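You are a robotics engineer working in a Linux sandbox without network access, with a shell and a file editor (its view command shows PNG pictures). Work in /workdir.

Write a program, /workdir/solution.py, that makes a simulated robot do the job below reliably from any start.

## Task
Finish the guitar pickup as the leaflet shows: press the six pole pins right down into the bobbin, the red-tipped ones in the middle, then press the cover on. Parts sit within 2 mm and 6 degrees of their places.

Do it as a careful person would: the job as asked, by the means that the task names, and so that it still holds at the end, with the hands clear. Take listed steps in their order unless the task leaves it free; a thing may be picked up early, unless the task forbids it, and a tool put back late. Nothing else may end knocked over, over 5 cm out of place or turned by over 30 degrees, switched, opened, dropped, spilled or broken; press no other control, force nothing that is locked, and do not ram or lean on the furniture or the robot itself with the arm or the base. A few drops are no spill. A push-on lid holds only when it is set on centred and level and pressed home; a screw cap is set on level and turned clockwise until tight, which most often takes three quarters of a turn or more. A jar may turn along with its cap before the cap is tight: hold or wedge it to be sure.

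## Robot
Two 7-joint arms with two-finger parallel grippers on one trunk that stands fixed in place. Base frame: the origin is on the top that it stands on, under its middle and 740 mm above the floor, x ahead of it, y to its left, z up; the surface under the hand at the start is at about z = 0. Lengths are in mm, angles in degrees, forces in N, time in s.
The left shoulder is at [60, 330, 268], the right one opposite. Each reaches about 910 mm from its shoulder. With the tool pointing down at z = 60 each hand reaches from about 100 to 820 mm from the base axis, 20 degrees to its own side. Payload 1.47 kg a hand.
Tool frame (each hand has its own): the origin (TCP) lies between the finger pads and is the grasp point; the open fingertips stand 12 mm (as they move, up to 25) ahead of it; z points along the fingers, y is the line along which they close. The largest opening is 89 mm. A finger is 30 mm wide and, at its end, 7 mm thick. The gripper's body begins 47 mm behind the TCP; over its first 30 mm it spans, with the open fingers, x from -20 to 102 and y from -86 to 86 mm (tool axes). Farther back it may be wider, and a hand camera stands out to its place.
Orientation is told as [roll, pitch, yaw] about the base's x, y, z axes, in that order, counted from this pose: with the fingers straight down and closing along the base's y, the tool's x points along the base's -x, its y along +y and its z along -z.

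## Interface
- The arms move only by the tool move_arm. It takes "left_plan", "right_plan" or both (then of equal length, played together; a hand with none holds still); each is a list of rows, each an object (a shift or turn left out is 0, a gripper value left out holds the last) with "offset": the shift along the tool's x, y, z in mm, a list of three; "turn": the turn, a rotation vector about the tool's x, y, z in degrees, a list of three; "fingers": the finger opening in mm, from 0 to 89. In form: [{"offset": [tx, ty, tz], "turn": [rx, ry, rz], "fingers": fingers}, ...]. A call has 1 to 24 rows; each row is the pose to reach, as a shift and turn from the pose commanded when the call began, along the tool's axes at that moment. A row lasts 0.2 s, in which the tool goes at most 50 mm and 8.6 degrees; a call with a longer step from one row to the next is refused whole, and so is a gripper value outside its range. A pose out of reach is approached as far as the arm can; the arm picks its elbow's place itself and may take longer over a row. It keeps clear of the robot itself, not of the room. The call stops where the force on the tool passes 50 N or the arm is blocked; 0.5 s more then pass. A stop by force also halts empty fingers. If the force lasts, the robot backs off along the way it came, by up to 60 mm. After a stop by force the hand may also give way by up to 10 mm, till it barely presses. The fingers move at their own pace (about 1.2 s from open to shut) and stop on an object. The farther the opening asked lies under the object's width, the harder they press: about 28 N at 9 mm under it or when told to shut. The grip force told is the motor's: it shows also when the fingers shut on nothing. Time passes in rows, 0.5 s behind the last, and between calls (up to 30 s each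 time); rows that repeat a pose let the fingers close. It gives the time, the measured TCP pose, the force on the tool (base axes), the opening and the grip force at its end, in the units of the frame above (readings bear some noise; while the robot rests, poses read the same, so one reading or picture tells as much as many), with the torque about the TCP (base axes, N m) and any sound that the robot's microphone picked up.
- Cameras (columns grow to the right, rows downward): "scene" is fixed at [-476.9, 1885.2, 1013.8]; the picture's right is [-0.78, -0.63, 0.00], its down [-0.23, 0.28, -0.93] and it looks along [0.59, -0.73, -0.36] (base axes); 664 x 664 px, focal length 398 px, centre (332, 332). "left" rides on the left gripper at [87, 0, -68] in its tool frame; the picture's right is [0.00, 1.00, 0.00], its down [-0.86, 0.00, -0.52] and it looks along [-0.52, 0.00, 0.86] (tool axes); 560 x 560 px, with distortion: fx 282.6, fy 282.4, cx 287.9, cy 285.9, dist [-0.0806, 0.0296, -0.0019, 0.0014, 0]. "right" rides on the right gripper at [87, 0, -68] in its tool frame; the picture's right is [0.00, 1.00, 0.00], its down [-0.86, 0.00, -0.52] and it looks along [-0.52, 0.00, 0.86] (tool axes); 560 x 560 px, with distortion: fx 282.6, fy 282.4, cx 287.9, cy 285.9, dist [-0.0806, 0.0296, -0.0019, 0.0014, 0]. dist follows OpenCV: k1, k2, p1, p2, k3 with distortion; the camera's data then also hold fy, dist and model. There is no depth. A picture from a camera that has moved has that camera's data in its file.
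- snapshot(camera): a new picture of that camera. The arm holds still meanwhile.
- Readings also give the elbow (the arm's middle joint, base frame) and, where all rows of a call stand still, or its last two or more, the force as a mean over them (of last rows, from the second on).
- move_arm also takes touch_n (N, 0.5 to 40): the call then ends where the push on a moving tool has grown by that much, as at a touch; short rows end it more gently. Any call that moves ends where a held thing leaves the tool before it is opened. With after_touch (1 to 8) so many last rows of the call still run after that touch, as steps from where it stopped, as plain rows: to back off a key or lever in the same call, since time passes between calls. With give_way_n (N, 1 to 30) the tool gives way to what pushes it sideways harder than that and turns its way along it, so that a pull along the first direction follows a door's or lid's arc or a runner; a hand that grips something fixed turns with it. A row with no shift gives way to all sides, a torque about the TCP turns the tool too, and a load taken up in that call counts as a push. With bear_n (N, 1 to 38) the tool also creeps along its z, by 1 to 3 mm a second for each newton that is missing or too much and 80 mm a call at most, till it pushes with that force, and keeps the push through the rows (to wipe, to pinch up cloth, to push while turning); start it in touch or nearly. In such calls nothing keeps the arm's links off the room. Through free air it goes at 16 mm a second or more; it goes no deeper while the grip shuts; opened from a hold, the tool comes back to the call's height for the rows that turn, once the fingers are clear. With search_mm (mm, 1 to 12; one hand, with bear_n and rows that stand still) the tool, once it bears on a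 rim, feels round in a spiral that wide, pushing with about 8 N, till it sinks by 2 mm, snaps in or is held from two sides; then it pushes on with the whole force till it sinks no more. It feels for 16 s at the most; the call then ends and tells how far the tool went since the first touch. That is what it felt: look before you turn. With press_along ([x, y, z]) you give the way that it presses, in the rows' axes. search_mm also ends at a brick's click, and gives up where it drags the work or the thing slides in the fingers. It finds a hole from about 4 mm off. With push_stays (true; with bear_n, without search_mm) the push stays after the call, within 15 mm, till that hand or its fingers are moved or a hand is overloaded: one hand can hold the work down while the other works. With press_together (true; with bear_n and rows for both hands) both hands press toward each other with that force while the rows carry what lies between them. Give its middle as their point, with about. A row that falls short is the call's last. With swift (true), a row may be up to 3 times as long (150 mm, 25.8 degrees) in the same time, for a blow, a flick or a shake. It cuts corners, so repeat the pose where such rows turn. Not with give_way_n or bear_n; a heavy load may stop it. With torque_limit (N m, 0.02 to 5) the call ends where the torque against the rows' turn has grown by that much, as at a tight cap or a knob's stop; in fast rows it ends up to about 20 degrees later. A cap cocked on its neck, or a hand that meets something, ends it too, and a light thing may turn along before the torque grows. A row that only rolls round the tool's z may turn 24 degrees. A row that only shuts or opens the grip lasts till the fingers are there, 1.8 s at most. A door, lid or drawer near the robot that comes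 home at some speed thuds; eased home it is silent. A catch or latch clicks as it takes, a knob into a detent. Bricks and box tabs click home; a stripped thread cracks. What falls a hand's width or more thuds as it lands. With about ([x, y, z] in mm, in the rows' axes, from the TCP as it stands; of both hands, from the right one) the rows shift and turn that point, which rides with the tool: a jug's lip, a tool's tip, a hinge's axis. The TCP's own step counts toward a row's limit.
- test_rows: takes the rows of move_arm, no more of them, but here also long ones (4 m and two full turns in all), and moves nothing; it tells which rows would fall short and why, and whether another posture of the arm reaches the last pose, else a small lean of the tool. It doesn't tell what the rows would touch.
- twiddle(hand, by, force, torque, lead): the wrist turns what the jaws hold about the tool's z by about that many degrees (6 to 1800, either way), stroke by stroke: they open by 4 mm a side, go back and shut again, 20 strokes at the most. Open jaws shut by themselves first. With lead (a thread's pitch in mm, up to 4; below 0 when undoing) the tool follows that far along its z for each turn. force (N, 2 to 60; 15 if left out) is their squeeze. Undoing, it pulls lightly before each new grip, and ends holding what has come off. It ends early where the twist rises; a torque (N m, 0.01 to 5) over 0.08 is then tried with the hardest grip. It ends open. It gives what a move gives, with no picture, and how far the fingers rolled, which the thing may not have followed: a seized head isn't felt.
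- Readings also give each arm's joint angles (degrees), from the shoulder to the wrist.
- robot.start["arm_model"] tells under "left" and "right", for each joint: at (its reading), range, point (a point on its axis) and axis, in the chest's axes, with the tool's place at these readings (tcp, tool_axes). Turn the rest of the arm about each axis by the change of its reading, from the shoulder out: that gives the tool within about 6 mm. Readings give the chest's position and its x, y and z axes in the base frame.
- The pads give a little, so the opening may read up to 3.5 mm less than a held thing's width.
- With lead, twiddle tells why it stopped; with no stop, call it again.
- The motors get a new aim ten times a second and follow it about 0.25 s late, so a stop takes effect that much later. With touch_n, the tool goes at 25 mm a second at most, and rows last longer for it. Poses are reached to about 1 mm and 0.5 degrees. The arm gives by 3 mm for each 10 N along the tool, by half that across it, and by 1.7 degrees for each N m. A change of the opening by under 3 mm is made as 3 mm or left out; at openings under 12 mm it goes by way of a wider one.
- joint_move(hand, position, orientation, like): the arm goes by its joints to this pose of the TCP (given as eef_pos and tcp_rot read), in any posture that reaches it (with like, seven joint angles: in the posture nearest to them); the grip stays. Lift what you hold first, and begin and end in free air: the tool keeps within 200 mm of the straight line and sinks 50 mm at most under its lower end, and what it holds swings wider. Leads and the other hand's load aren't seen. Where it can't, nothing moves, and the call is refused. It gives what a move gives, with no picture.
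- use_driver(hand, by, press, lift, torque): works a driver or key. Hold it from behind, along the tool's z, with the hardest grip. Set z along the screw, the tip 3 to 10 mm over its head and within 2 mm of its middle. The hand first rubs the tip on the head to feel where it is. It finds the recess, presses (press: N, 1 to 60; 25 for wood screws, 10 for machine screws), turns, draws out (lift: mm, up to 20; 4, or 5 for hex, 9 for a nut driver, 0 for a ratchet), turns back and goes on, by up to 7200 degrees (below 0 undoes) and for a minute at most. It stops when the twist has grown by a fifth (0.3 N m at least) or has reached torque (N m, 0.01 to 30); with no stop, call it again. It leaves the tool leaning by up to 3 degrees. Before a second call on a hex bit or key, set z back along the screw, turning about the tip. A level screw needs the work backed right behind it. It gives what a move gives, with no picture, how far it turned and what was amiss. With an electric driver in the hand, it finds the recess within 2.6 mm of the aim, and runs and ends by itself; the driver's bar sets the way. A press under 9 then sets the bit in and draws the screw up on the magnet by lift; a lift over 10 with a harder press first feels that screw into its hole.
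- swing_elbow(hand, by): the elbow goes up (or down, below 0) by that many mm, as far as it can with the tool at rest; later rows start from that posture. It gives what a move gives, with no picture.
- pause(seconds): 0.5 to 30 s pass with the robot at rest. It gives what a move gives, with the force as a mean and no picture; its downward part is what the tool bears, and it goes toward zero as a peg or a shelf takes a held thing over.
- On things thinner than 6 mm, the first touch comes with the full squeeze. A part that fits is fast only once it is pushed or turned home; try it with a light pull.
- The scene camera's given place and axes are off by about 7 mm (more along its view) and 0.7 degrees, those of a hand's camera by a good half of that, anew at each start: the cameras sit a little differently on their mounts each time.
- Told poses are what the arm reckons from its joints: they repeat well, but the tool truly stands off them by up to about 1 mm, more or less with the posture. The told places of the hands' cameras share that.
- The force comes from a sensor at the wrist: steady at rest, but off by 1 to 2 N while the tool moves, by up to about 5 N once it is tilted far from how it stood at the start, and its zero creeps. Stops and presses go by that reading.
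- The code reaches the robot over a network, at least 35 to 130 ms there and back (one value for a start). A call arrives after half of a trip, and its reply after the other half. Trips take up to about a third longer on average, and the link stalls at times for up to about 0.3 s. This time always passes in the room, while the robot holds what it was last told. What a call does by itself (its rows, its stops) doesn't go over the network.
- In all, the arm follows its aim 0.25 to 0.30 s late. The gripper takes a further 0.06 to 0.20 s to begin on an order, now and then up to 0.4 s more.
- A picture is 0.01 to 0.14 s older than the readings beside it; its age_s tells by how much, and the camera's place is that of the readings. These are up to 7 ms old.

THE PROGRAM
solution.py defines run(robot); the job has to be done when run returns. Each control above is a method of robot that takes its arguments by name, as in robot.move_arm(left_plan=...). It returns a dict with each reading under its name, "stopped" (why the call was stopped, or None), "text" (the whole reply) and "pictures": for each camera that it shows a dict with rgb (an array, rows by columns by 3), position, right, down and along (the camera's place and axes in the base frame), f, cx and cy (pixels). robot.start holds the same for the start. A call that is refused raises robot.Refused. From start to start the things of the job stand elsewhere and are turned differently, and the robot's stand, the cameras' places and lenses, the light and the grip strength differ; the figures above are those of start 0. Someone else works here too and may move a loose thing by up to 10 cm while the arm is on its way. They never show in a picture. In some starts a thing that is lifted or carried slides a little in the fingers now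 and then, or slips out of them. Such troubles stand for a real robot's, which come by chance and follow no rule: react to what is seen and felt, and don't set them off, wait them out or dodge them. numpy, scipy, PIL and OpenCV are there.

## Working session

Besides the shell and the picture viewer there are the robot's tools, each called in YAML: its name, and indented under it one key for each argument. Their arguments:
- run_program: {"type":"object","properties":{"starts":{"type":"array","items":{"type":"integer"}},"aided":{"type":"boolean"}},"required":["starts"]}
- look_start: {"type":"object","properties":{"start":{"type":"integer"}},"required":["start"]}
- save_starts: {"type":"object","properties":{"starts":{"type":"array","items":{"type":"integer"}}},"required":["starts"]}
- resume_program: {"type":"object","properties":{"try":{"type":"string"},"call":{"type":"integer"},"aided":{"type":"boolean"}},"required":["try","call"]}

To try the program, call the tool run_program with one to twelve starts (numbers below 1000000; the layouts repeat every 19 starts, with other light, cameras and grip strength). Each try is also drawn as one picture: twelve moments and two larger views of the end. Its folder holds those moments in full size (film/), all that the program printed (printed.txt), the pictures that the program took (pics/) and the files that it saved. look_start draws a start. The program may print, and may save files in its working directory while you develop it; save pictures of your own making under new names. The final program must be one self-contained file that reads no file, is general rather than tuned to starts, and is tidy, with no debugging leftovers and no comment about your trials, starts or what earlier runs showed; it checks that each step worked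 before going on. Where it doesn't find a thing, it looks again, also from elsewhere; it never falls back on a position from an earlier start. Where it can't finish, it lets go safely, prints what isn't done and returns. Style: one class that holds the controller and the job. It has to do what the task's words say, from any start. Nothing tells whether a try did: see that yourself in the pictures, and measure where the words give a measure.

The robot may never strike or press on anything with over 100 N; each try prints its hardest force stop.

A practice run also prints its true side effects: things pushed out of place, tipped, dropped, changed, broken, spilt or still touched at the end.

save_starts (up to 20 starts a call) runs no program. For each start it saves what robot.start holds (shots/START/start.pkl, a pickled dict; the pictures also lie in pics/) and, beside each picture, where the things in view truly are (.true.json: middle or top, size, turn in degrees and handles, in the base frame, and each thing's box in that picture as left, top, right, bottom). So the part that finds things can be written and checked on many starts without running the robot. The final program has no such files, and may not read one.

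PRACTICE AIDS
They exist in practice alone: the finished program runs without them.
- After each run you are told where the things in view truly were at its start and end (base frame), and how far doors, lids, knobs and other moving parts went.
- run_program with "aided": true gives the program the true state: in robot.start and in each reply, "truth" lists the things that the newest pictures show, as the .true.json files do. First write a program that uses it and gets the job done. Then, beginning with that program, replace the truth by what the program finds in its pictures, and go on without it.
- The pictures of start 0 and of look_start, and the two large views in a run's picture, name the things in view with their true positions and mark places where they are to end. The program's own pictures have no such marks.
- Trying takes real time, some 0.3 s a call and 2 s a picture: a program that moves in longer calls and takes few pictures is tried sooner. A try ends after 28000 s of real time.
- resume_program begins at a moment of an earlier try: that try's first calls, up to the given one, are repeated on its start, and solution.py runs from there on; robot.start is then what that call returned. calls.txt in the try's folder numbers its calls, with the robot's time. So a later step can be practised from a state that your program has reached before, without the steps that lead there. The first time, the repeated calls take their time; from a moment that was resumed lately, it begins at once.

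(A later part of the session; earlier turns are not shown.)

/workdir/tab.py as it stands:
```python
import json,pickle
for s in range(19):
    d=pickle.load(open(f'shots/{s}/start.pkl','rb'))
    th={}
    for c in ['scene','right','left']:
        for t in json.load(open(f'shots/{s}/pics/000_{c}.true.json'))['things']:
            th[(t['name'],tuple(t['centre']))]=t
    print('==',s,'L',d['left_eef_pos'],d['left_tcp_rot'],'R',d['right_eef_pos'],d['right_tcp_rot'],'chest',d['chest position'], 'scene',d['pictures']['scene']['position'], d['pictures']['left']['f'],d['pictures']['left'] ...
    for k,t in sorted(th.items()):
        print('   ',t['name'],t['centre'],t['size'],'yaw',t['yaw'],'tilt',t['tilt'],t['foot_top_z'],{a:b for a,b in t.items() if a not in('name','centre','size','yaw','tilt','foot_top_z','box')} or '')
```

run_program:
  starts: [1]
  aided: true

```text
start 1: the program ran to its end; ended at 61 s after 34 calls; force stops 0; side effects: none; picture: runs/011_start1/film.png
truly, at the start (base frame, mm): clamped pickup bobbin middle [248.0, -106.0, 29.0], turned -88.0 degrees; plain pole pin middle [228.0, 47.0, 22.0], turned -88.0 degrees; plain pole pin middle [229.0, -1.0, 22.0], turned -88.0 degrees; red-tipped pole pin middle [228.0, 23.0, 23.0], turned -88.0 degrees; red-tipped pole pin middle [261.0, 0.0, 23.0], turned -88.0 degrees; plain pole pin middle [329.0, 82.0, 13.0], turned -127.0 degrees; plain pole pin middle [260.0, 24.0, 22.0], turned -88.0 degrees; cream pickup cover middle [310.0, -219.0, 17.0], turned -142.0 degrees; pickup leaflet middle [547.0, -94.0, 133.0], turned -92.0 degrees; pickup board middle [258.0, -106.0, 9.0], turned -88.0 degrees
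truly, at the end (base frame, mm): clamped pickup bobbin middle [248.0, -106.0, 29.0], turned -88.0 degrees; plain pole pin middle [228.0, 47.0, 22.0], turned -88.0 degrees; plain pole pin middle [229.0, -1.0, 22.0], turned -88.0 degrees; red-tipped pole pin middle [229.0, 23.0, 23.0], turned -88.0 degrees; red-tipped pole pin middle [261.0, 0.0, 23.0], turned -88.0 degrees; plain pole pin middle [329.0, 82.0, 13.0], turned -127.0 degrees; plain pole pin middle [260.0, 24.0, 22.0], turned -88.0 degrees; cream pickup cover middle [310.0, -219.0, 17.0], turned -142.0 degrees; pickup board middle [258.0, -106.0, 9.0], turned -88.0 degrees; pickup leaflet middle [547.0, -94.0, 133.0], turned -92.0 degrees
4, -0.4, -0.1] op 13.7  
       0.0 [  75.    8.    0.  131.   -0.   42. -104.] [-2. -0.  2.  0. -0. -0.  0.]
go [ 205.  -106.    53.5] t 30.0 l [198.1, -105.7, 52.9] e [ 0.   0.3 -0.6] [0. 0. 0.] F [-0.3, -0.2, 0.0] op 13.7 stopped in row 10 (left hand): the force on the to 
go [ 205.  -106.    44.5] t 33.3 l [198.1, -106.0, 44.1] e [ 0.   0.  -0.4] [0. 0. 0.] F [-0.6, -0.1, -0.2] op 13.7 stopped in row 9 (left hand): the force on the too 
go [ 205.  -106.    36.5] t 36.7 l [198.3, -106.2, 36.3] e [ 0.  -0.2 -0.2] [0. 0. 0.] F [-0.5, -0.2, 0.1] op 13.7 stopped in row 9 (left hand): the force on the too 
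jump t 40.3 l [342.2, 212.7, 124.9] e [-0.1 -0.4 -0.1] [ 0.   0.1 -0.1] F [-0.1, -0.5, -0.4] op 13.7  
       0.1 [ -13.   -1.   -0.  151.   55.   75. -151.] [ 4.  0. -4.  0. -0. -0.  0.]
go [342.3 213.1  35. ] t 41.6 l [342.5, 212.8, 34.7] e [ 0.2 -0.3 -0.3] [ 0.   0.2 -0.1] F [0.1, -0.5, -0.1] op 13.7  
go [342.3 213.1 125. ] t 43.0 l [341.9, 212.9, 124.5] e [-0.4 -0.2 -0.5] [ 0.1  0.2 -0. ] F [0.0, -0.1, -0.4] op 13.7  
jump t 45.8 l [222.9, -106.1, 113.1] e [-0.1 -0.1 -0.2] [0.  0.  0.1] F [0.1, -0.3, -0.1] op 13.7  
       0.0 [ 81.   8.  -1. 132. -45.  44. -67.] [-5.  0.  5. -0. -1.  0.  1.]
jump t 48.4 l [199.4, 164.6, 110.2] e [-0.6 -0.4  0.2] [-0.1 -0.   0.1] F [0.1, 0.1, -0.1] op 13.7  
       2.5 [114. -95. -64. 168. -66. 100. -77.] [-3.  5.  1.  1.  2. -5. -2.]
go [200 165  27] t 49.8 l [199.9, 165.6, 26.9] e [-0.1  0.6 -0.1] [-0.1  0.1  0.1] F [-0.2, 0.0, 0.3] op 13.7  
[108.2, -86.0, -87.3, 172.4, -86.8, 86.2, -79.2] (np.float64(5.012377073558559), array([107.19, -70.53, -83.64, 172.63, -81.13,  71.52, -80.52]))
go [200 165 110] t 51.2 l [199.7, 165.3, 110.2] e [-0.3  0.3  0.2] [-0.2 -0.   0.2] F [-0.1, -0.4, 0.0] op 13.7  
jump t 54.6 l [300.3, 540.6, 300.1] e [0.3 0.6 0.1] [-0.   0.1  0.1] F [-0.2, -0.3, -0.3] op 13.7  
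       0.1 [ -23.  -33.  -14.  134.   -8.   78. -153.] [ 1.  0. -1. -0. -1.  0.  1.]
jump t 58.3 r [248.9, -406.6, 109.8] e [-0.1  0.4 -0.2] [-0.  -0.1 -0. ] F [0.0, 0.3, 0.1] op 13.9  
       3.1 [ 39. -95. -63. 170. -64.  99.  -4.] [ 0. -1. -0.  0. -1.  1.  0.]
go [ 249 -407   35] t 59.5 r [249.0, -406.9, 35.5] e [0.  0.1 0.5] [0. 0. 0.] F [0.4, -0.1, 0.0] op 13.9  
[33.3, -93.2, -85.8, 174.7, -86.1, 93.6, -6.0] (np.float64(6.026284264471394), array([ 31.91, -80.94, -82.55, 174.93, -81.78,  81.64,  -7.16]))
go [ 249 -407  135] t 61.0 r [249.0, -406.9, 134.8] e [ 0.   0.1 -0.2] [-0.  -0.1 -0. ] F [0.0, 0.2, -0.3] op 13.9
```

```bash
cd /workdir; ls; ls dev runs; cat dev/base1.py; cut -c1-220 runs/011_start1/printed.txt | head -40
```

```text
dev
mont.py
pics
runs
shots
solution.py
start0
tab.py
dev:
ba1.py
base1.py
e1.py
e2.py
e3.py
e4.py
e5.py
e6.py
e7.py
e8.py
e9.py
geo.py
k1.py
kin.py
lib0.py
m1.py
m2.py
mo.py
x1.npy

runs:
002_start1
003_start1
004_start1
005_start1
006_start1
007_start1
008_start1
009_start1
010_start1
011_start1
import numpy as np, cv2, pickle, time
from types import SimpleNamespace as Thing
from scipy.spatial.transform import Rotation
np.set_printoptions(precision=2,suppress=True,linewidth=200)
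DOWN=np.diag([-1.,1,-1]); UP=np.array([0,0,1.])
MOUNT={'left':np.array([86.5,0,-68.5]),'right':np.array([86.7,0,-67.8])}
class B:
    def __init__(self,robot):
        self.robot=robot; self.now=robot.start; self.model=robot.start.get('arm_model') or pickle.load(open('/workdir/shots/1/start.pkl','rb'))['arm_model']
        self.chest=np.array(robot.start['chest position'])
        self.aim={h:self.pose(h) for h in MOUNT}
    @staticmethod
    def turn(w): return cv2.Rodrigues(np.radians(np.asarray(w,float)))[0]
    @staticmethod
    def angle(R): return Rotation.from_matrix(R).as_rotvec(degrees=True)
    def attitude(self,yaw,tilt=0): return self.turn([0,0,yaw])@DOWN@self.turn([0,tilt,0])
    def pose(self,h): return np.array(self.now[h+'_eef_pos']), Rotation.from_euler('xyz',self.now[h+'_tcp_rot'],degrees=True).as_matrix()@DOWN
    def chain(self,hand,q):
        m=self.model[hand]; rot,shift,axes,points=np.eye(3),self.chest.copy(),[],[]
        for axis,point,by in zip(np.array(m['axis']),np.array(m['point']),q-m['at']):
            axes.append(rot@axis); points.append(rot@point+shift)
            step=self.turn(axis*by); shift=shift+rot@(point-step@point); rot=rot@step
        return rot@m['tcp']+shift,rot@np.array(m['tool_axes']).T,np.array(axes),np.array(points)
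    def strain(self,hand,q):
        low,high=np.array(self.model[hand]['range']).T
        under,over=np.maximum(0,low+22-q),np.maximum(0,q-high+22)
        w=np.array([0,0,1/60,0,1/200,0,0])**2
        return (under@under+over@over)/64+w@(q*q),(over-under)/64+w*q,min((q-low).min(),(high-q).min())
    def solve(self,hand,pos,rot,q,relax=True):
        for i in range(50):
            p,r,axes,points=self.chain(hand,q)
            miss=np.r_[(pos-p)/300,np.radians(self.angle(rot@r.T))]
            jac=np.vstack([np.cross(axes,p-points).T/300,axes.T])
            step=np.degrees(jac.T@np.linalg.solve(jac@jac.T+1e-4*np.eye(6),miss))
            if relax and i<40:
                free=np.linalg.svd(jac)[2][-1]
                near=self.strain(hand,q)[1]@free; far=self.strain(hand,q+free)[1]@free
                step=step-free*np.clip(near/max(far-near,3e-4),-8,8)*0.7
            q=q+step*min(1,20/max(np.abs(step).max(),1e-9))
            if np.abs(step).max()<0.1: break
        cost,_,margin=self.strain(hand,q)
        return (cost if margin>4 and np.linalg.norm(miss)<0.004 else np.inf),q
    def posture(self,hand,pos,rot):
        side=1 if hand=='left' else -1
        wrist=pos-247*rot[:,2]-self.chest-self.model[hand]['point'][0]
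        heading=-side*np.degrees(np.arctan2(wrist[1],wrist[0])); yaw=np.degrees(np.arctan2(-rot[0,1],rot[1,1]))
        roll=(heading+side*yaw)%360-180
        best=(np.inf,None)
        for swing in (0,-50,50):
            found=self.solve(hand,pos,rot,np.array([heading-swing,0,swing,130,0,50,roll]))
            best=min(best,found,key=lambda f:f[0])
            if best[0]<2: break
        return best
    def show(s,h,tag=''):
        l=s.now; p,R=s.pose(h); c,Rc=s.aim[h]
        snd=[x for x in l['text'].split('\n') if not x.startswith(('left_','right_','chest','head pan','t:','left joints','right joints','stopped in'))]
        print(tag,'t',l['t'],h[0],l[h+'_eef_pos'],'e',np.round(p-c,1),np.round(s.angle(R@Rc.T),1),'F',l[h+'_contact_force'],'op',l[h+'_opening'],(l['stopped'] or '')[:50],snd or '')
    def jump(self,hand,pos,rot):
        cost,q=self.posture(hand,pos,rot)
        if q is None: print('NO IK',hand,pos); return False
        try: self.now=self.robot.joint_move(hand=hand,position=list(map(float,pos)),orientation=Rotation.from_matrix(rot@DOWN).as_euler('xyz',degrees=True).tolist(),like=q.tolist())
        except self.robot.Refused as e: print('REFUSED',hand,pos,q,e); return False
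        self.aim[hand]=(np.array(pos,float),rot); self.show(hand,'jump'); print('      ',round(cost,1),q.round(),np.round(self.now[hand+'_joint angles']-q))
        return True
    def send(s,h,rows,**kw):
        s.now=s.robot.move_arm(**{h+'_plan':rows},**kw)
        p0,Ra=s.aim[h]; d=Ra@np.array(rows[-1].get('offset',[0,0,0.])); Rb=Ra@s.turn(rows[-1].get('turn',[0,0,0.]))
        if 'bear_n' in kw or 'give_way_n' in kw: s.aim[h]=s.pose(h)
        elif s.now['stopped']:
            p,R=s.pose(h); n=d@d
            f=(p-p0)@d/n if n>1e-6 else 0
            s.aim[h]=(p0+f*d,Ra@s.turn(f*np.array(rows[-1].get('turn',[0,0,0.]))))
        else: s.aim[h]=(p0+d,Rb)
    def go(s,h,p,R=None,fingers=None,step=40,astep=7.5,hold=1,quiet=False,**kw):
        while True:
            p0,Ra=s.aim[h]
            if R is None: R=Ra
            d=Ra.T@(np.array(p,float)-p0); w=s.angle(Ra.T@R)
            n=int(max(1,np.ceil(np.linalg.norm(d)/step),np.ceil(np.linalg.norm(w)/astep)))
            m=min(n,24-hold)
            rows=[{'offset':(d*(i+1)/n).tolist(),'turn':(w*(i+1)/n).tolist()} for i in range(m)]
            if fingers is not None: rows[0]['fingers']=fingers
            if m==n: rows+= [dict(rows[-1]) for _ in range(hold)]
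            s.send(h,rows,**kw)
            if m==n or s.now['stopped']: break
        if not quiet: s.show(h,'go '+str(np.round(p,1)))
    def snap(s,c,name):
        o=s.robot.snapshot(camera=c); p=o['pictures'][c]
        pickle.dump({'pic':dict(p),'hand':c,'read':{k:v for k,v in s.now.items() if k!='pictures'},'truth':o.get('truth')},open(name+'.pkl','wb'))
        return o
    def over(s,h,target,height,yaws=(0,),tilt=12,back=0):
        for yaw in yaws:
            R=s.attitude(yaw,tilt); cam=np.array(target,float)+UP*height+s.turn([0,0,yaw])@[-back,0,0]
            if s.posture(h,cam-R@MOUNT[h],R)[0]<4 and s.jump(h,cam-R@MOUNT[h],R): return True
        print('NO VIEW',target); return False
go [277.5 105.1 345.7] t 1.5 l [277.0, 105.6, 345.4] e [-0.5  0.5 -0.3] [-0.1 -0.2  0.1] F [0.0, -0.1, -0.5] op 13.7  
go [ 309.6 -275.6  360.8] t 2.9 r [308.9, -276.3, 360.3] e [-0.7 -0.7 -0.5] [ 0.1 -0.1 -0.1] F [0.3, 0.1, -0.1] op 13.9  
jump t 5.6 r [300.3, -540.0, 299.4] e [ 0.3  0.  -0.6] [0.  0.1 0. ] F [0.2, 0.3, 0.1] op 13.9  
       0.1 [ -23.  -33.  -14.  134.   -8.   78. -153.] [ 1.  0. -1. -0. -1.  0.  0.]
jump t 7.6 l [247.5, -190.2, 100.3] e [-0.5 -0.2  0.3] [ 0.  -0.1  0.1] F [0.2, 0.0, 0.0] op 13.7  
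       0.0 [  70.   24.   -0.  107.   -0.   49. -108.] [-3.  0.  4.  0. -2. -0.  2.]
go [ 246.  -175.    53.5] t 11.7 l [246.1, -185.4, 54.4] e [0.1 0.  0.9] [-0.1 -0.1  0.1] F [-0.8, -0.4, 2.0] op 13.7 stopped in row 12 (left hand): the force on the to 
go [ 246.  -175.    48.5] t 14.8 l [246.1, -191.9, 48.9] e [0.1 0.  0.4] [-0.1 -0.1  0.1] F [-0.4, -1.3, -0.2] op 13.7 stopped in row 8 (left hand): the force on the too 
go [ 246.  -175.    43.5] t 17.8 l [246.1, -192.0, 44.1] e [0.1 0.  0.6] [-0.1 -0.1  0.2] F [-0.4, -0.7, -0.3] op 13.7 stopped in row 8 (left hand): the force on the too 
go [ 246.  -175.    39.5] t 20.8 l [246.2, -192.0, 39.2] e [ 0.2  0.  -0.3] [-0.1 -0.1  0.1] F [0.1, -0.9, -0.3] op 13.7 stopped in row 7 (left hand): the force on the too 
go [ 246.  -175.    36.5] t 23.8 l [245.3, -192.1, 36.0] e [-0.7  0.  -0.5] [-0.1 -0.1  0.2] F [0.2, -0.9, -0.3] op 13.7 stopped in row 7 (left hand): the force on the too 
jump t 26.3 l [179.2, -105.5, 99.6] e [-0.8  0.5 -0.4] [-0.1 -0.1 -0. ] F [0.4, -0.4, -0.1] op 13.7  
       0.0 [  75.    8.    0.  131.   -0.   42. -104.] [-2. -0.  2.  0. -0. -0.  0.]
go [ 205.  -106.    53.5] t 30.0 l [198.1, -105.7, 52.9] e [ 0.   0.3 -0.6] [0. 0. 0.] F [-0.3, -0.2, 0.0] op 13.7 stopped in row 10 (left hand): the force on the to 
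go [ 205.  -106.    44.5] t 33.3 l [198.1, -106.0, 44.1] e [ 0.   0.  -0.4] [0. 0. 0.] F [-0.6, -0.1, -0.2] op 13.7 stopped in row 9 (left hand): the force on the too 
go [ 205.  -106.    36.5] t 36.7 l [198.3, -106.2, 36.3] e [ 0.  -0.2 -0.2] [0. 0. 0.] F [-0.5, -0.2, 0.1] op 13.7 stopped in row 9 (left hand): the force on the too 
jump t 40.3 l [342.2, 212.7, 124.9] e [-0.1 -0.4 -0.1] [ 0.   0.1 -0.1] F [-0.1, -0.5, -0.4] op 13.7  
       0.1 [ -13.   -1.   -0.  151.   55.   75. -151.] [ 4.  0. -4.  0. -0. -0.  0.]
go [342.3 213.1  35. ] t 41.6 l [342.5, 212.8, 34.7] e [ 0.2 -0.3 -0.3] [ 0.   0.2 -0.1] F [0.1, -0.5, -0.1] op 13.7  
go [342.3 213.1 125. ] t 43.0 l [341.9, 212.9, 124.5] e [-0.4 -0.2 -0.5] [ 0.1  0.2 -0. ] F [0.0, -0.1, -0.4] op 13.7  
jump t 45.8 l [222.9, -106.1, 113.1] e [-0.1 -0.1 -0.2] [0.  0.  0.1] F [0.1, -0.3, -0.1] op 13.7  
       0.0 [ 81.   8.  -1. 132. -45.  44. -67.] [-5.  0.  5. -0. -1.  0.  1.]
jump t 48.4 l [199.4, 164.6, 110.2] e [-0.6 -0.4  0.2] [-0.1 -0.   0.1] F [0.1, 0.1, -0.1] op 13.7  
       2.5 [114. -95. -64. 168. -66. 100. -77.] [-3.  5.  1.  1.  2. -5. -2.]
go [200 165  27] t 49.8 l [199.9, 165.6, 26.9] e [-0.1  0.6 -0.1] [-0.1  0.1  0.1] F [-0.2, 0.0, 0.3] op 13.7  
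[108.2, -86.0, -87.3, 172.4, -86.8, 86.2, -79.2] (np.float64(5.012377073558559), array([107.19, -70.53, -83.64, 172.63, -81.13,  71.52, -80.52]))
go [200 165 110] t 51.2 l [199.7, 165.3, 110.2] e [-0.3  0.3  0.2] [-0.2 -0.   0.2] F [-0.1, -0.4, 0.0] op 13.7  
jump t 54.6 l [300.3, 540.6, 300.1] e [0.3 0.6 0.1] [-0.   0.1  0.1] F [-0.2, -0.3, -0.3] op 13.7  
       0.1 [ -23.  -33.  -14.  134.   -8.   78. -153.] [ 1.  0. -1. -0. -1.  0.  1.]
jump t 58.3 r [248.9, -406.6, 109.8] e [-0.1  0.4 -0.2] [-0.  -0.1 -0. ] F [0.0, 0.3, 0.1] op 13.9  
       3.1 [ 39. -95. -63. 170. -64.  99.  -4.] [ 0. -1. -0.  0. -1.  1.  0.]
go [ 249 -407   35] t 59.5 r [249.0, -406.9, 35.5] e [0.  0.1 0.5] [0. 0. 0.] F [0.4, -0.1, 0.0] op 13.9  
[33.3, -93.2, -85.8, 174.7, -86.1, 93.6, -6.0] (np.float64(6.026284264471394), array([ 31.91, -80.94, -82.55, 174.93, -81.78,  81.64,  -7.16]))
go [ 249 -407  135] t 61.0 r [249.0, -406.9, 134.8] e [ 0.   0.1 -0.2] [-0.  -0.1 -0. ] F [0.0, 0.2, -0.3] op 13.9  
```

```bash
cd /workdir; cat dev/e9.py; cat dev/geo.py; cat dev/ba1.py; cat dev/mo.py; python3 tab.py | cut -c1-260 | head -80
```

```text
def run(robot):
    b=B(robot); L='left'
    for h in ('left','right'): b.go(h,b.aim[h][0]+[-100,0,20],fingers=14)
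    b.jump('right',np.array([300,-540,300.]),b.attitude(-60))
    b.jump(L,np.array([248,-190,100.]),b.attitude(1.5))
    # block end face at y=-171 ; closing axis along y
    for z in (29,24,19,15,12):
        b.go(L,[246,-200,z+24.5],quiet=True); b.go(L,[246,-175,z+24.5],step=1.5,touch_n=1.5)
    b.go(L,[246,-200,100],quiet=True)
    b.jump(L,np.array([180,-106,100.]),b.attitude(1.5))
    for z in (29,20,12):
        b.go(L,[188,-106,z+24.5],quiet=True); b.go(L,[205,-106,z+24.5],step=1.5,touch_n=1.5)
    b.go(L,[185,-106,110],quiet=True)
    R=b.attitude(80,60); q=np.array([-15,0,24.])
    b.jump(L,np.array([340,200,100])-R@q,R)
    b.go(L,np.array([340,200,10])-R@q,R)
    b.go(L,np.array([340,200,100])-R@q,R)
    R=b.attitude(0,-30)
    b.jump(L,np.array([248,-106,100])-R@q,R)
    b.jump(L,np.array([200,165,110.]),b.attitude(0))
    b.go(L,[200,165,27])
    print(b.now['left_joint angles'],b.posture(L,np.array([200,165,27.]),b.attitude(0)))
    b.go(L,[200,165,110])
    b.jump(L,np.array([300,540,300.]),b.attitude(60))
    b.jump('right',np.array([249,-407,110.]),b.attitude(-146))
    b.go('right',[249,-407,35])
    print(b.now['right_joint angles'],b.posture('right',np.array([249,-407,35.]),b.attitude(-146)))
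    b.go('right',[249,-407,135])
import numpy as np,cv2,pickle,glob
from scipy.spatial.transform import Rotation as Rot
from scipy.optimize import least_squares
np.set_printoptions(precision=2,suppress=True,linewidth=200)
R0=np.diag([-1.,1,-1])
def rpy(r,p,y): return Rot.from_euler('xyz',[r,p,y],degrees=True).as_matrix()@R0
class V:
    def __init__(s,f,h='left'):
        d=pickle.load(open(f,'rb')); s.p=p=d['pic']; s.read=d['read']; s.rgb=p['rgb']; s.truth=d['truth']
        s.c0=np.array(p['position']); u,_,vt=np.linalg.svd(np.array([p['right'],p['down'],p['along']]).T); s.R0=u@vt
        s.tp=np.array(s.read[h+'_eef_pos']); s.tR=rpy(*s.read[h+'_tcp_rot'])
        s.cal(np.zeros(6))
    def cal(s,x):
        s.c=s.c0+s.R0@x[:3]; s.R=s.R0@Rot.from_rotvec(x[3:6],degrees=True).as_matrix(); s.k=1+(x[6] if len(x)>6 else 0)
    def proj(s,P):
        q=(np.asarray(P,float)-s.c)@s.R; x=q[...,0]/q[...,2]; y=q[...,1]/q[...,2]; k1,k2,p1,p2,k3=s.p['dist']; r=x*x+y*y; g=1+k1*r+k2*r*r
        return np.stack([s.k*s.p['f']*(x*g+2*p1*x*y+p2*(r+2*x*x))+s.p['cx'],s.k*s.p['fy']*(y*g+p1*(r+2*y*y)+2*p2*x*y)+s.p['cy']],-1)
    def rect(s,o,a,b,w,h,res):
        X,Y=np.meshgrid((np.arange(int(w*res))-(int(w*res)-1)/2)/res,(np.arange(int(h*res))-(int(h*res)-1)/2)/res)
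        uv=s.proj(np.array(o)+X[...,None]*np.array(a)+Y[...,None]*np.array(b)).astype(np.float32)
        return cv2.remap(s.rgb,uv[...,0],uv[...,1],cv2.INTER_CUBIC)
from geo import *
vs=[V(f) for f in sorted(glob.glob('../runs/004_start1/c0*.pkl'))]+[V(f'../runs/003_start1/a{i}.pkl') for i in (1,2,3)]
for v in vs[:3]: print('cam in tool',v.tR.T@(v.c0-v.tp),(v.tR.T@v.R0).round(4).ravel())
x=np.array([0,0,0,0,0,0,0,248,-106,47,-88,10.5])
def holes(x):
    a=np.array([np.cos(np.radians(x[10])),np.sin(np.radians(x[10])),0]); return x[7:10]+np.outer(np.arange(6)-2.5,a)*x[11],a
for it in range(3):
    obs=[];ims=[]
    for v in vs:
        v.cal(x[:7]); H,a=holes(x); b=np.array([-a[1],a[0],0]); res=5
        im=v.rect(x[7:10],a,b,100,40,res); ims.append(im); g=im.astype(np.float32).mean(2)
        T=np.zeros((56,330),np.float32)
        for k in range(6): cv2.circle(T,(int(round(164.5+(k-2.5)*x[11]*res)),28),int(3.2*res),-1,-1)
        m=cv2.matchTemplate(g,T,cv2.TM_CCOEFF_NORMED); _,sc,_,loc=cv2.minMaxLoc(m)
        T=np.zeros((49,49),np.float32); cv2.circle(T,(24,24),16,-1,-1); m=cv2.matchTemplate(g,cv2.GaussianBlur(T,(0,0),1.5),cv2.TM_CCOEFF_NORMED)
        pts=[]
        for k in range(6):
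            cx=int(loc[0]+164.5+(k-2.5)*x[11]*res-24); cy=loc[1]+28-24
            sub=m[cy-8:cy+9,cx-8:cx+9]; j,i=np.unravel_index(sub.argmax(),sub.shape); j+=cy-8;i+=cx-8
            di=.5*(m[j,i-1]-m[j,i+1])/(m[j,i-1]-2*m[j,i]+m[j,i+1]); dj=.5*(m[j-1,i]-m[j+1,i])/(m[j-1,i]-2*m[j,i]+m[j+1,i])
            pts.append(x[7:10]+a*(i+di+24-249.5)/res+b*(j+dj+24-99.5)/res)
        obs.append(v.proj(np.array(pts)))
    def f(x):
        r=[]
        for v,o in zip(vs,obs): v.cal(x[:7]); r.append((v.proj(holes(x)[0])-o).ravel())
        return np.concatenate(r+[x[:3]/10,x[3:6]/1,[x[6]*1000]])
    s=least_squares(f,x); x=s.x; print(x,np.std(s.fun))
print(s.fun[:-7].reshape(-1,6,2).mean(1).T); print(s.fun[:-7].reshape(-1,6,2).std(1).T)
cv2.imwrite('../pics/t1.png',np.vstack([np.hstack(ims[i:i+3]) for i in range(0,12,3)])[:,:,::-1]*2.0)
np.save('x1.npy',x)
import sys,cv2,numpy as np
# usage: mo.py out cols scale crop(x0,y0,x1,y1 or -) files...
out,cols,sc,crop=sys.argv[1],int(sys.argv[2]),float(sys.argv[3]),sys.argv[4]
ims=[]
for f in sys.argv[5:]:
    im=cv2.imread(f)
    if crop!='-':
        x0,y0,x1,y1=map(int,crop.split(',')); im=im[y0:y1,x0:x1]
    im=cv2.resize(im,None,fx=sc,fy=sc,interpolation=cv2.INTER_CUBIC if sc>1 else cv2.INTER_AREA)
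    if ims and im.shape!=ims[0].shape: im=cv2.resize(im,ims[0].shape[1::-1])
    cv2.putText(im,f.split('/')[-1][:-4],(4,14),0,0.45,(255,0,255),1); ims.append(im)
while len(ims)%cols: ims.append(ims[0]*0)
cv2.imwrite('/workdir/pics/'+out+'.png',np.vstack([np.hstack(ims[i:i+cols]) for i in range(0,len(ims),cols)]))
== 0 L [455.9, 250.2, 297.6] [0.0, 0.0, 0.1] R [437.4, -153.1, 287.7] [0.0, 0.1, -0.1] chest [-0.1, -0.1, 268.0] scene [-476.9 1885.2 1013.8] 282.6 (560, 560, 3) [60.0, 330.0, 0.0]
    clamped pickup bobbin [297.0, -76.0, 29.0] [130.0, 70.0, 37.0] yaw -138.0 tilt 0 [10.0, 47.0] 
    cream pickup cover [306.0, -202.0, 10.0] [72.0, 20.0, 14.0] yaw -1.0 tilt 90 [0.0, 20.0] 
    pickup board [257.0, 6.0, 9.0] [380.0, 170.0, 18.0] yaw -85.0 tilt 0 [0.0, 18.0] 
    pickup leaflet [510.0, -57.0, 133.0] [420.0, 193.0, 265.0] yaw -94.0 tilt 0 [0.0, 265.0] 
    plain pole pin [317.0, 160.0, 13.0] [6.0, 6.0, 17.0] yaw 6.0 tilt 90 [9.0, 17.0] 
== 1 L [377.5, 105.1, 325.7] [0.0, 0.0, 0.1] R [409.6, -275.6, 340.8] [-0.1, 0.2, 0.0] chest [-0.0, -0.0, 267.9] scene [-87.6  -2.7 778.4] 282.6 (560, 560, 3) [60.0, 330.0, 0.0]
    clamped pickup bobbin [248.0, -106.0, 29.0] [130.0, 70.0, 37.0] yaw -88.0 tilt 0 [10.0, 47.0] 
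    cream pickup cover [310.0, -219.0, 17.0] [72.0, 20.0, 14.0] yaw -142.0 tilt 0 [10.0, 24.0] 
    pickup board [258.0, -106.0, 9.0] [380.0, 170.0, 18.0] yaw -88.0 tilt 0 [0.0, 18.0] 
    pickup leaflet [547.0, -94.0, 133.0] [420.0, 193.0, 265.0] yaw -92.0 tilt 0 [0.0, 265.0] 
    plain pole pin [228.0, 47.0, 22.0] [6.0, 6.0, 17.0] yaw -88.0 tilt 0 [13.0, 30.0] 
    plain pole pin [229.0, -1.0, 22.0] [6.0, 6.0, 17.0] yaw -88.0 tilt 0 [13.0, 30.0] 
    plain pole pin [260.0, 24.0, 22.0] [6.0, 6.0, 17.0] yaw -88.0 tilt 0 [13.0, 30.0] 
    plain pole pin [329.0, 82.0, 13.0] [6.0, 6.0, 17.0] yaw -127.0 tilt 90 [9.0, 17.0] 
    red-tipped pole pin [228.0, 23.0, 23.0] [6.0, 6.0, 19.0] yaw -88.0 tilt 0 [13.0, 32.0] 
    red-tipped pole pin [261.0, 0.0, 23.0] [6.0, 6.0, 19.0] yaw -88.0 tilt 0 [13.0, 32.0] 
== 2 L [399.8, 233.6, 282.6] [0.0, -0.1, 0.1] R [382.3, -87.2, 348.7] [0.0, 0.0, 0.0] chest [-0.2, 0.2, 268.0] scene [-96.6   2.8 778. ] 282.6 (560, 560, 3) [60.0, 330.0, 0.0]
    clamped pickup bobbin [244.0, -30.0, 29.0] [130.0, 70.0, 37.0] yaw -170.0 tilt 0 [10.0, 47.0] 
    cream pickup cover [252.0, -179.0, 17.0] [72.0, 20.0, 14.0] yaw 108.0 tilt 0 [10.0, 24.0] 
    pickup board [256.0, -3.0, 9.0] [380.0, 170.0, 18.0] yaw -90.0 tilt 0 [0.0, 18.0] 
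    pickup leaflet [516.0, -118.0, 133.0] [420.0, 193.0, 265.0] yaw -85.0 tilt 0 [0.0, 265.0] 
    plain pole pin [230.0, 151.0, 22.0] [6.0, 6.0, 17.0] yaw -90.0 tilt 0 [13.0, 30.0] 
    plain pole pin [243.0, 75.0, 13.0] [6.0, 6.0, 17.0] yaw -86.0 tilt 90 [10.0, 16.0] 
    plain pole pin [262.0, 127.0, 22.0] [6.0, 6.0, 17.0] yaw -90.0 tilt 0 [13.0, 30.0] 
    plain pole pin [317.0, 145.0, 13.0] [6.0, 6.0, 17.0] yaw -99.0 tilt 90 [10.0, 16.0] 
    red-tipped pole pin [200.0, 165.0, 13.0] [6.0, 6.0, 19.0] yaw -85.0 tilt 90 [10.0, 16.0] 
    red-tipped pole pin [262.0, 103.0, 23.0] [6.0, 6.0, 19.0] yaw -90.0 tilt 0 [13.0, 32.0] 
== 3 L [348.8, 177.7, 339.2] [0.0, 0.0, 0.0] R [405.8, -222.2, 314.8] [0.0, -0.1, 0.0] chest [-0.0, -0.0, 268.2] scene [-97.3  -1.7 777.5] 282.6 (560, 560, 3) [60.0, 330.0, 0.0]
    clamped pickup bobbin [243.0, -65.0, 29.0] [130.0, 70.0, 37.0] yaw -95.0 tilt 0 [10.0, 47.0] 
    cream pickup cover [183.0, -182.0, 17.0] [72.0, 20.0, 14.0] yaw -123.0 tilt 0 [10.0, 24.0] 
    pickup board [253.0, -65.0, 9.0] [380.0, 170.0, 18.0] yaw -95.0 tilt 0 [0.0, 18.0] 
    pickup leaflet [517.0, -200.0, 133.0] [420.0, 193.0, 265.0] yaw -99.0 tilt 0 [0.0, 265.0] 
    plain pole pin [235.0, 42.0, 22.0] [6.0, 6.0, 17.0] yaw -95.0 tilt 0 [13.0, 30.0] 
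    plain pole pin [239.0, 90.0, 22.0] [6.0, 6.0, 17.0] yaw -95.0 tilt 0 [13.0, 30.0] 
    plain pole pin [313.0, 44.0, 13.0] [6.0, 6.0, 17.0] yaw 138.0 tilt 90 [9.0, 17.0] 
    plain pole pin [336.0, 51.0, 13.0] [6.0, 6.0, 17.0] yaw 176.0 tilt 90 [9.0, 17.0] 
    red-tipped pole pin [237.0, 66.0, 23.0] [6.0, 6.0, 19.0] yaw -95.0 tilt 0 [13.0, 32.0] 
    red-tipped pole pin [276.0, 22.0, 13.0] [6.0, 6.0, 19.0] yaw -107.0 tilt 90 [9.0, 17.0] 
== 4 L [394.3, 242.4, 290.3] [-0.1, -0.1, 0.1] R [388.6, -46.6, 306.6] [0.0, 0.0, 0.0] chest [0.2, -0.2, 268.0] scene [-97.5   3.9 777.4] 282.6 (560, 560, 3) [60.0, 330.0, 0.0]
    clamped pickup bobbin [245.0, -10.0, 29.0] [130.0, 70.0, 37.0] yaw -90.0 tilt 0 [10.0, 47.0] 
    cream pickup cover [210.0, -121.0, 17.0] [72.0, 20.0, 14.0] yaw 6.0 tilt 0 [10.0, 24.0] 
    pickup board [255.0, -10.0, 9.0] [380.0, 170.0, 18.0] yaw -90.0 tilt 0 [0.0, 18.0] 
    pickup leaflet [517.0, -84.0, 133.0] [420.0, 193.0, 265.0] yaw -77.0 tilt 0 [0.0, 265.0] 
    plain pole pin [221.0, 73.0, 13.0] [6.0, 6.0, 17.0] yaw -119.0 tilt 90 [10.0, 16.0] 
    plain pole pin [300.0, 102.0, 13.0] [6.0, 6.0, 17.0] yaw -124.0 tilt 90 [10.0, 16.0] 
    plain pole pin [303.0, 191.0, 3.0] [6.0, 6.0, 17.0] yaw -158.0 tilt 90 [0.0, 6.0] 
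    red-tipped pole pin [210.0, 161.0, 13.0] [6.0, 6.0, 19.0] yaw 74.0 tilt 90 [9.0, 17.0] 
    red-tipped pole pin [261.0, 96.0, 23.0] [6.0, 6.0, 19.0] yaw -90.0 tilt 0 [13.0, 32.0] 
== 5 L [412.2, 311.2, 362.3] [0.0, 0.0, -0.1] R [448.0, -117.5, 287.9] [0.0, 0.0, -0.1] chest [-0.0, -0.0, 268.0] scene [-96.2   2.  778.4] 282.6 (560, 560, 3) [60.0, 330.0, 0.0]
    clamped pickup bobbin [246.0, -23.0, 29.0] [130.0, 70.0, 37.0] yaw -90.0 tilt 0 [10.0, 47.0] 
    cream pickup cover [233.0, -185.0, 17.0] [72.0, 20.0, 14.0] yaw -4.0 tilt 0 [10.0, 24.0] 
    pickup board [256.0, -23.0, 9.0] [380.0, 170.0, 18.0] yaw -90.0 tilt 0 [0.0, 18.0] 
    pickup leaflet [512.0, -108.0, 133.0] [420.0, 193.0, 265.0] yaw -102.0 tilt 0 [0.0, 265.0] 
    plain pole pin [229.0, 131.0, 22.0] [6.0, 6.0, 17.0] yaw -90.0 tilt 0 [13.0, 30.0] 
    plain pole pin [230.0, 83.0, 22.0] [6.0, 6.0, 17.0] yaw -90.0 tilt 0 [13.0, 30.0] 
    plain pole pin [300.0, 96.0, 13.0] [6.0, 6.0, 17.0] yaw -155.0 tilt 90 [10.0, 16.0] 
    plain pole pin [326.0, 192.0, 3.0] [6.0, 6.0, 17.0] yaw 11.0 tilt 90 [-1.0, 7.0] 
    red-tipped pole pin [262.0, 83.0, 23.0] [6.0, 6.0, 19.0] yaw -90.0 tilt 0 [13.0, 32.0] 
== 6 L [370.9, 125.8, 316.1] [0.0, 0.0, 0.1] R [416.2, -276.4, 326.0] [-0.1, 0.0, 0.1] chest [0.1, 0.2, 268.0] scene [-97.4 -18.  779.5] 282.6 (560, 560, 3) [60.0, 330.0, 0.0]
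    clamped pickup bobbin [245.0, -110.0, 29.0] [130.0, 70.0, 37.0] yaw -90.0 tilt 0 [10.0, 47.0] 
    cream pickup cover [273.0, -222.0, 17.0] [72.0, 20.0, 14.0] yaw -43.0 tilt 0 [10.0, 24.0] 
    pickup board [255.0, -110.0, 9.0] [380.0, 170.0, 18.0] yaw -90.0 tilt 0 [0.0, 18.0] 
    pickup leaflet [526.0, -12.0, 133.0] [420.0, 193.0, 265.0] yaw -81.0 tilt 0 [0.0, 265.0] 
    plain pole pin [229.0, -4.0, 22.0] [6.0, 6.0, 17.0] yaw -90.0 tilt 0 [13.0, 30.0] 
    plain pole pin [229.0, 44.0, 22.0] [6.0, 6.0, 17.0] yaw -90.0 tilt 0 [13.0, 30.0] 
    plain pole pin [261.0, 20.0, 22.0] [6.0, 6.0, 17.0] yaw -90.0 tilt 0 [13.0, 30.0] 
    plain pole pin [318.0, 79.0, 13.0] [6.0, 6.0, 17.0] yaw -123.0 tilt 90 [9.0, 17.0] 
    red-tipped pole pin [229.0, 20.0, 23.0] [6.0, 6.0, 19.0] yaw -90.0 tilt 0 [13.0, 32.0] 
    red-tipped pole pin [261.0, -4.0, 23.0] [6.0, 6.0, 19.0] yaw -90.0 tilt 0 [13.0, 32.0] 
== 7 L [443.8, 130.8, 257.2] [0.0, 0.0, 0.1] R [449.9, -291.6, 266.0] [0.0, 0.0, 0.0] chest [0.2, -0.1, 268.0] scene [-308.1 1957.5  856.5] 282.6 (560, 560, 3) [60.0, 330.0, 0.0]
    clamped pickup bobbin [272.0, -115.0, 29.0] [130.0, 70.0, 37.0] yaw -63.0 tilt 0 [10.0, 47.0] 
    cream pickup cover [279.0, -272.0, 17.0] [72.0, 20.0, 14.0] yaw 157.0 tilt 0 [10.0, 24.0] 
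    pickup board [255.0, -110.0, 9.0] [380.0, 170.0, 18.0] yaw -90.0 tilt 0 [0.0, 18.0] 
    pickup leaflet [538.0, -174.0, 133.0] [420.0, 193.0, 265.0] yaw -96.0 tilt 0 [0.0, 265.0] 
    plain pole pin [287.0, 74.0, 13.0] [6.0, 6.0, 17.0] yaw -30.0 tilt 90 [9.0, 17.0] 
== 8 L [462.6, -11.5, 283.9] [0.1, 0.1, -0.1] R [420.9, -404.7, 284.4] [0.0, 0.0, 0.0] chest [-0.0, 0.0, 268.0] scene [-97.  -16.2 779.4] 282.6 (560, 560, 3) [60.0, 330.0, 0.0]
    clamped pickup bobbin [245.0, -160.0, 29.0] [130.0, 70.0, 37.0] yaw -90.0 tilt 0 [10.0, 47.0] 
    cream pickup cover [287.0, -273.0, 17.0] [72.0, 20.0, 14.0] yaw 59.0 tilt 0 [10.0, 24.0] 
    pickup board [255.0, -160.0, 9.0] [380.0, 170.0, 18.0] yaw -90.0 tilt 0 [0.0, 18.0] 
```

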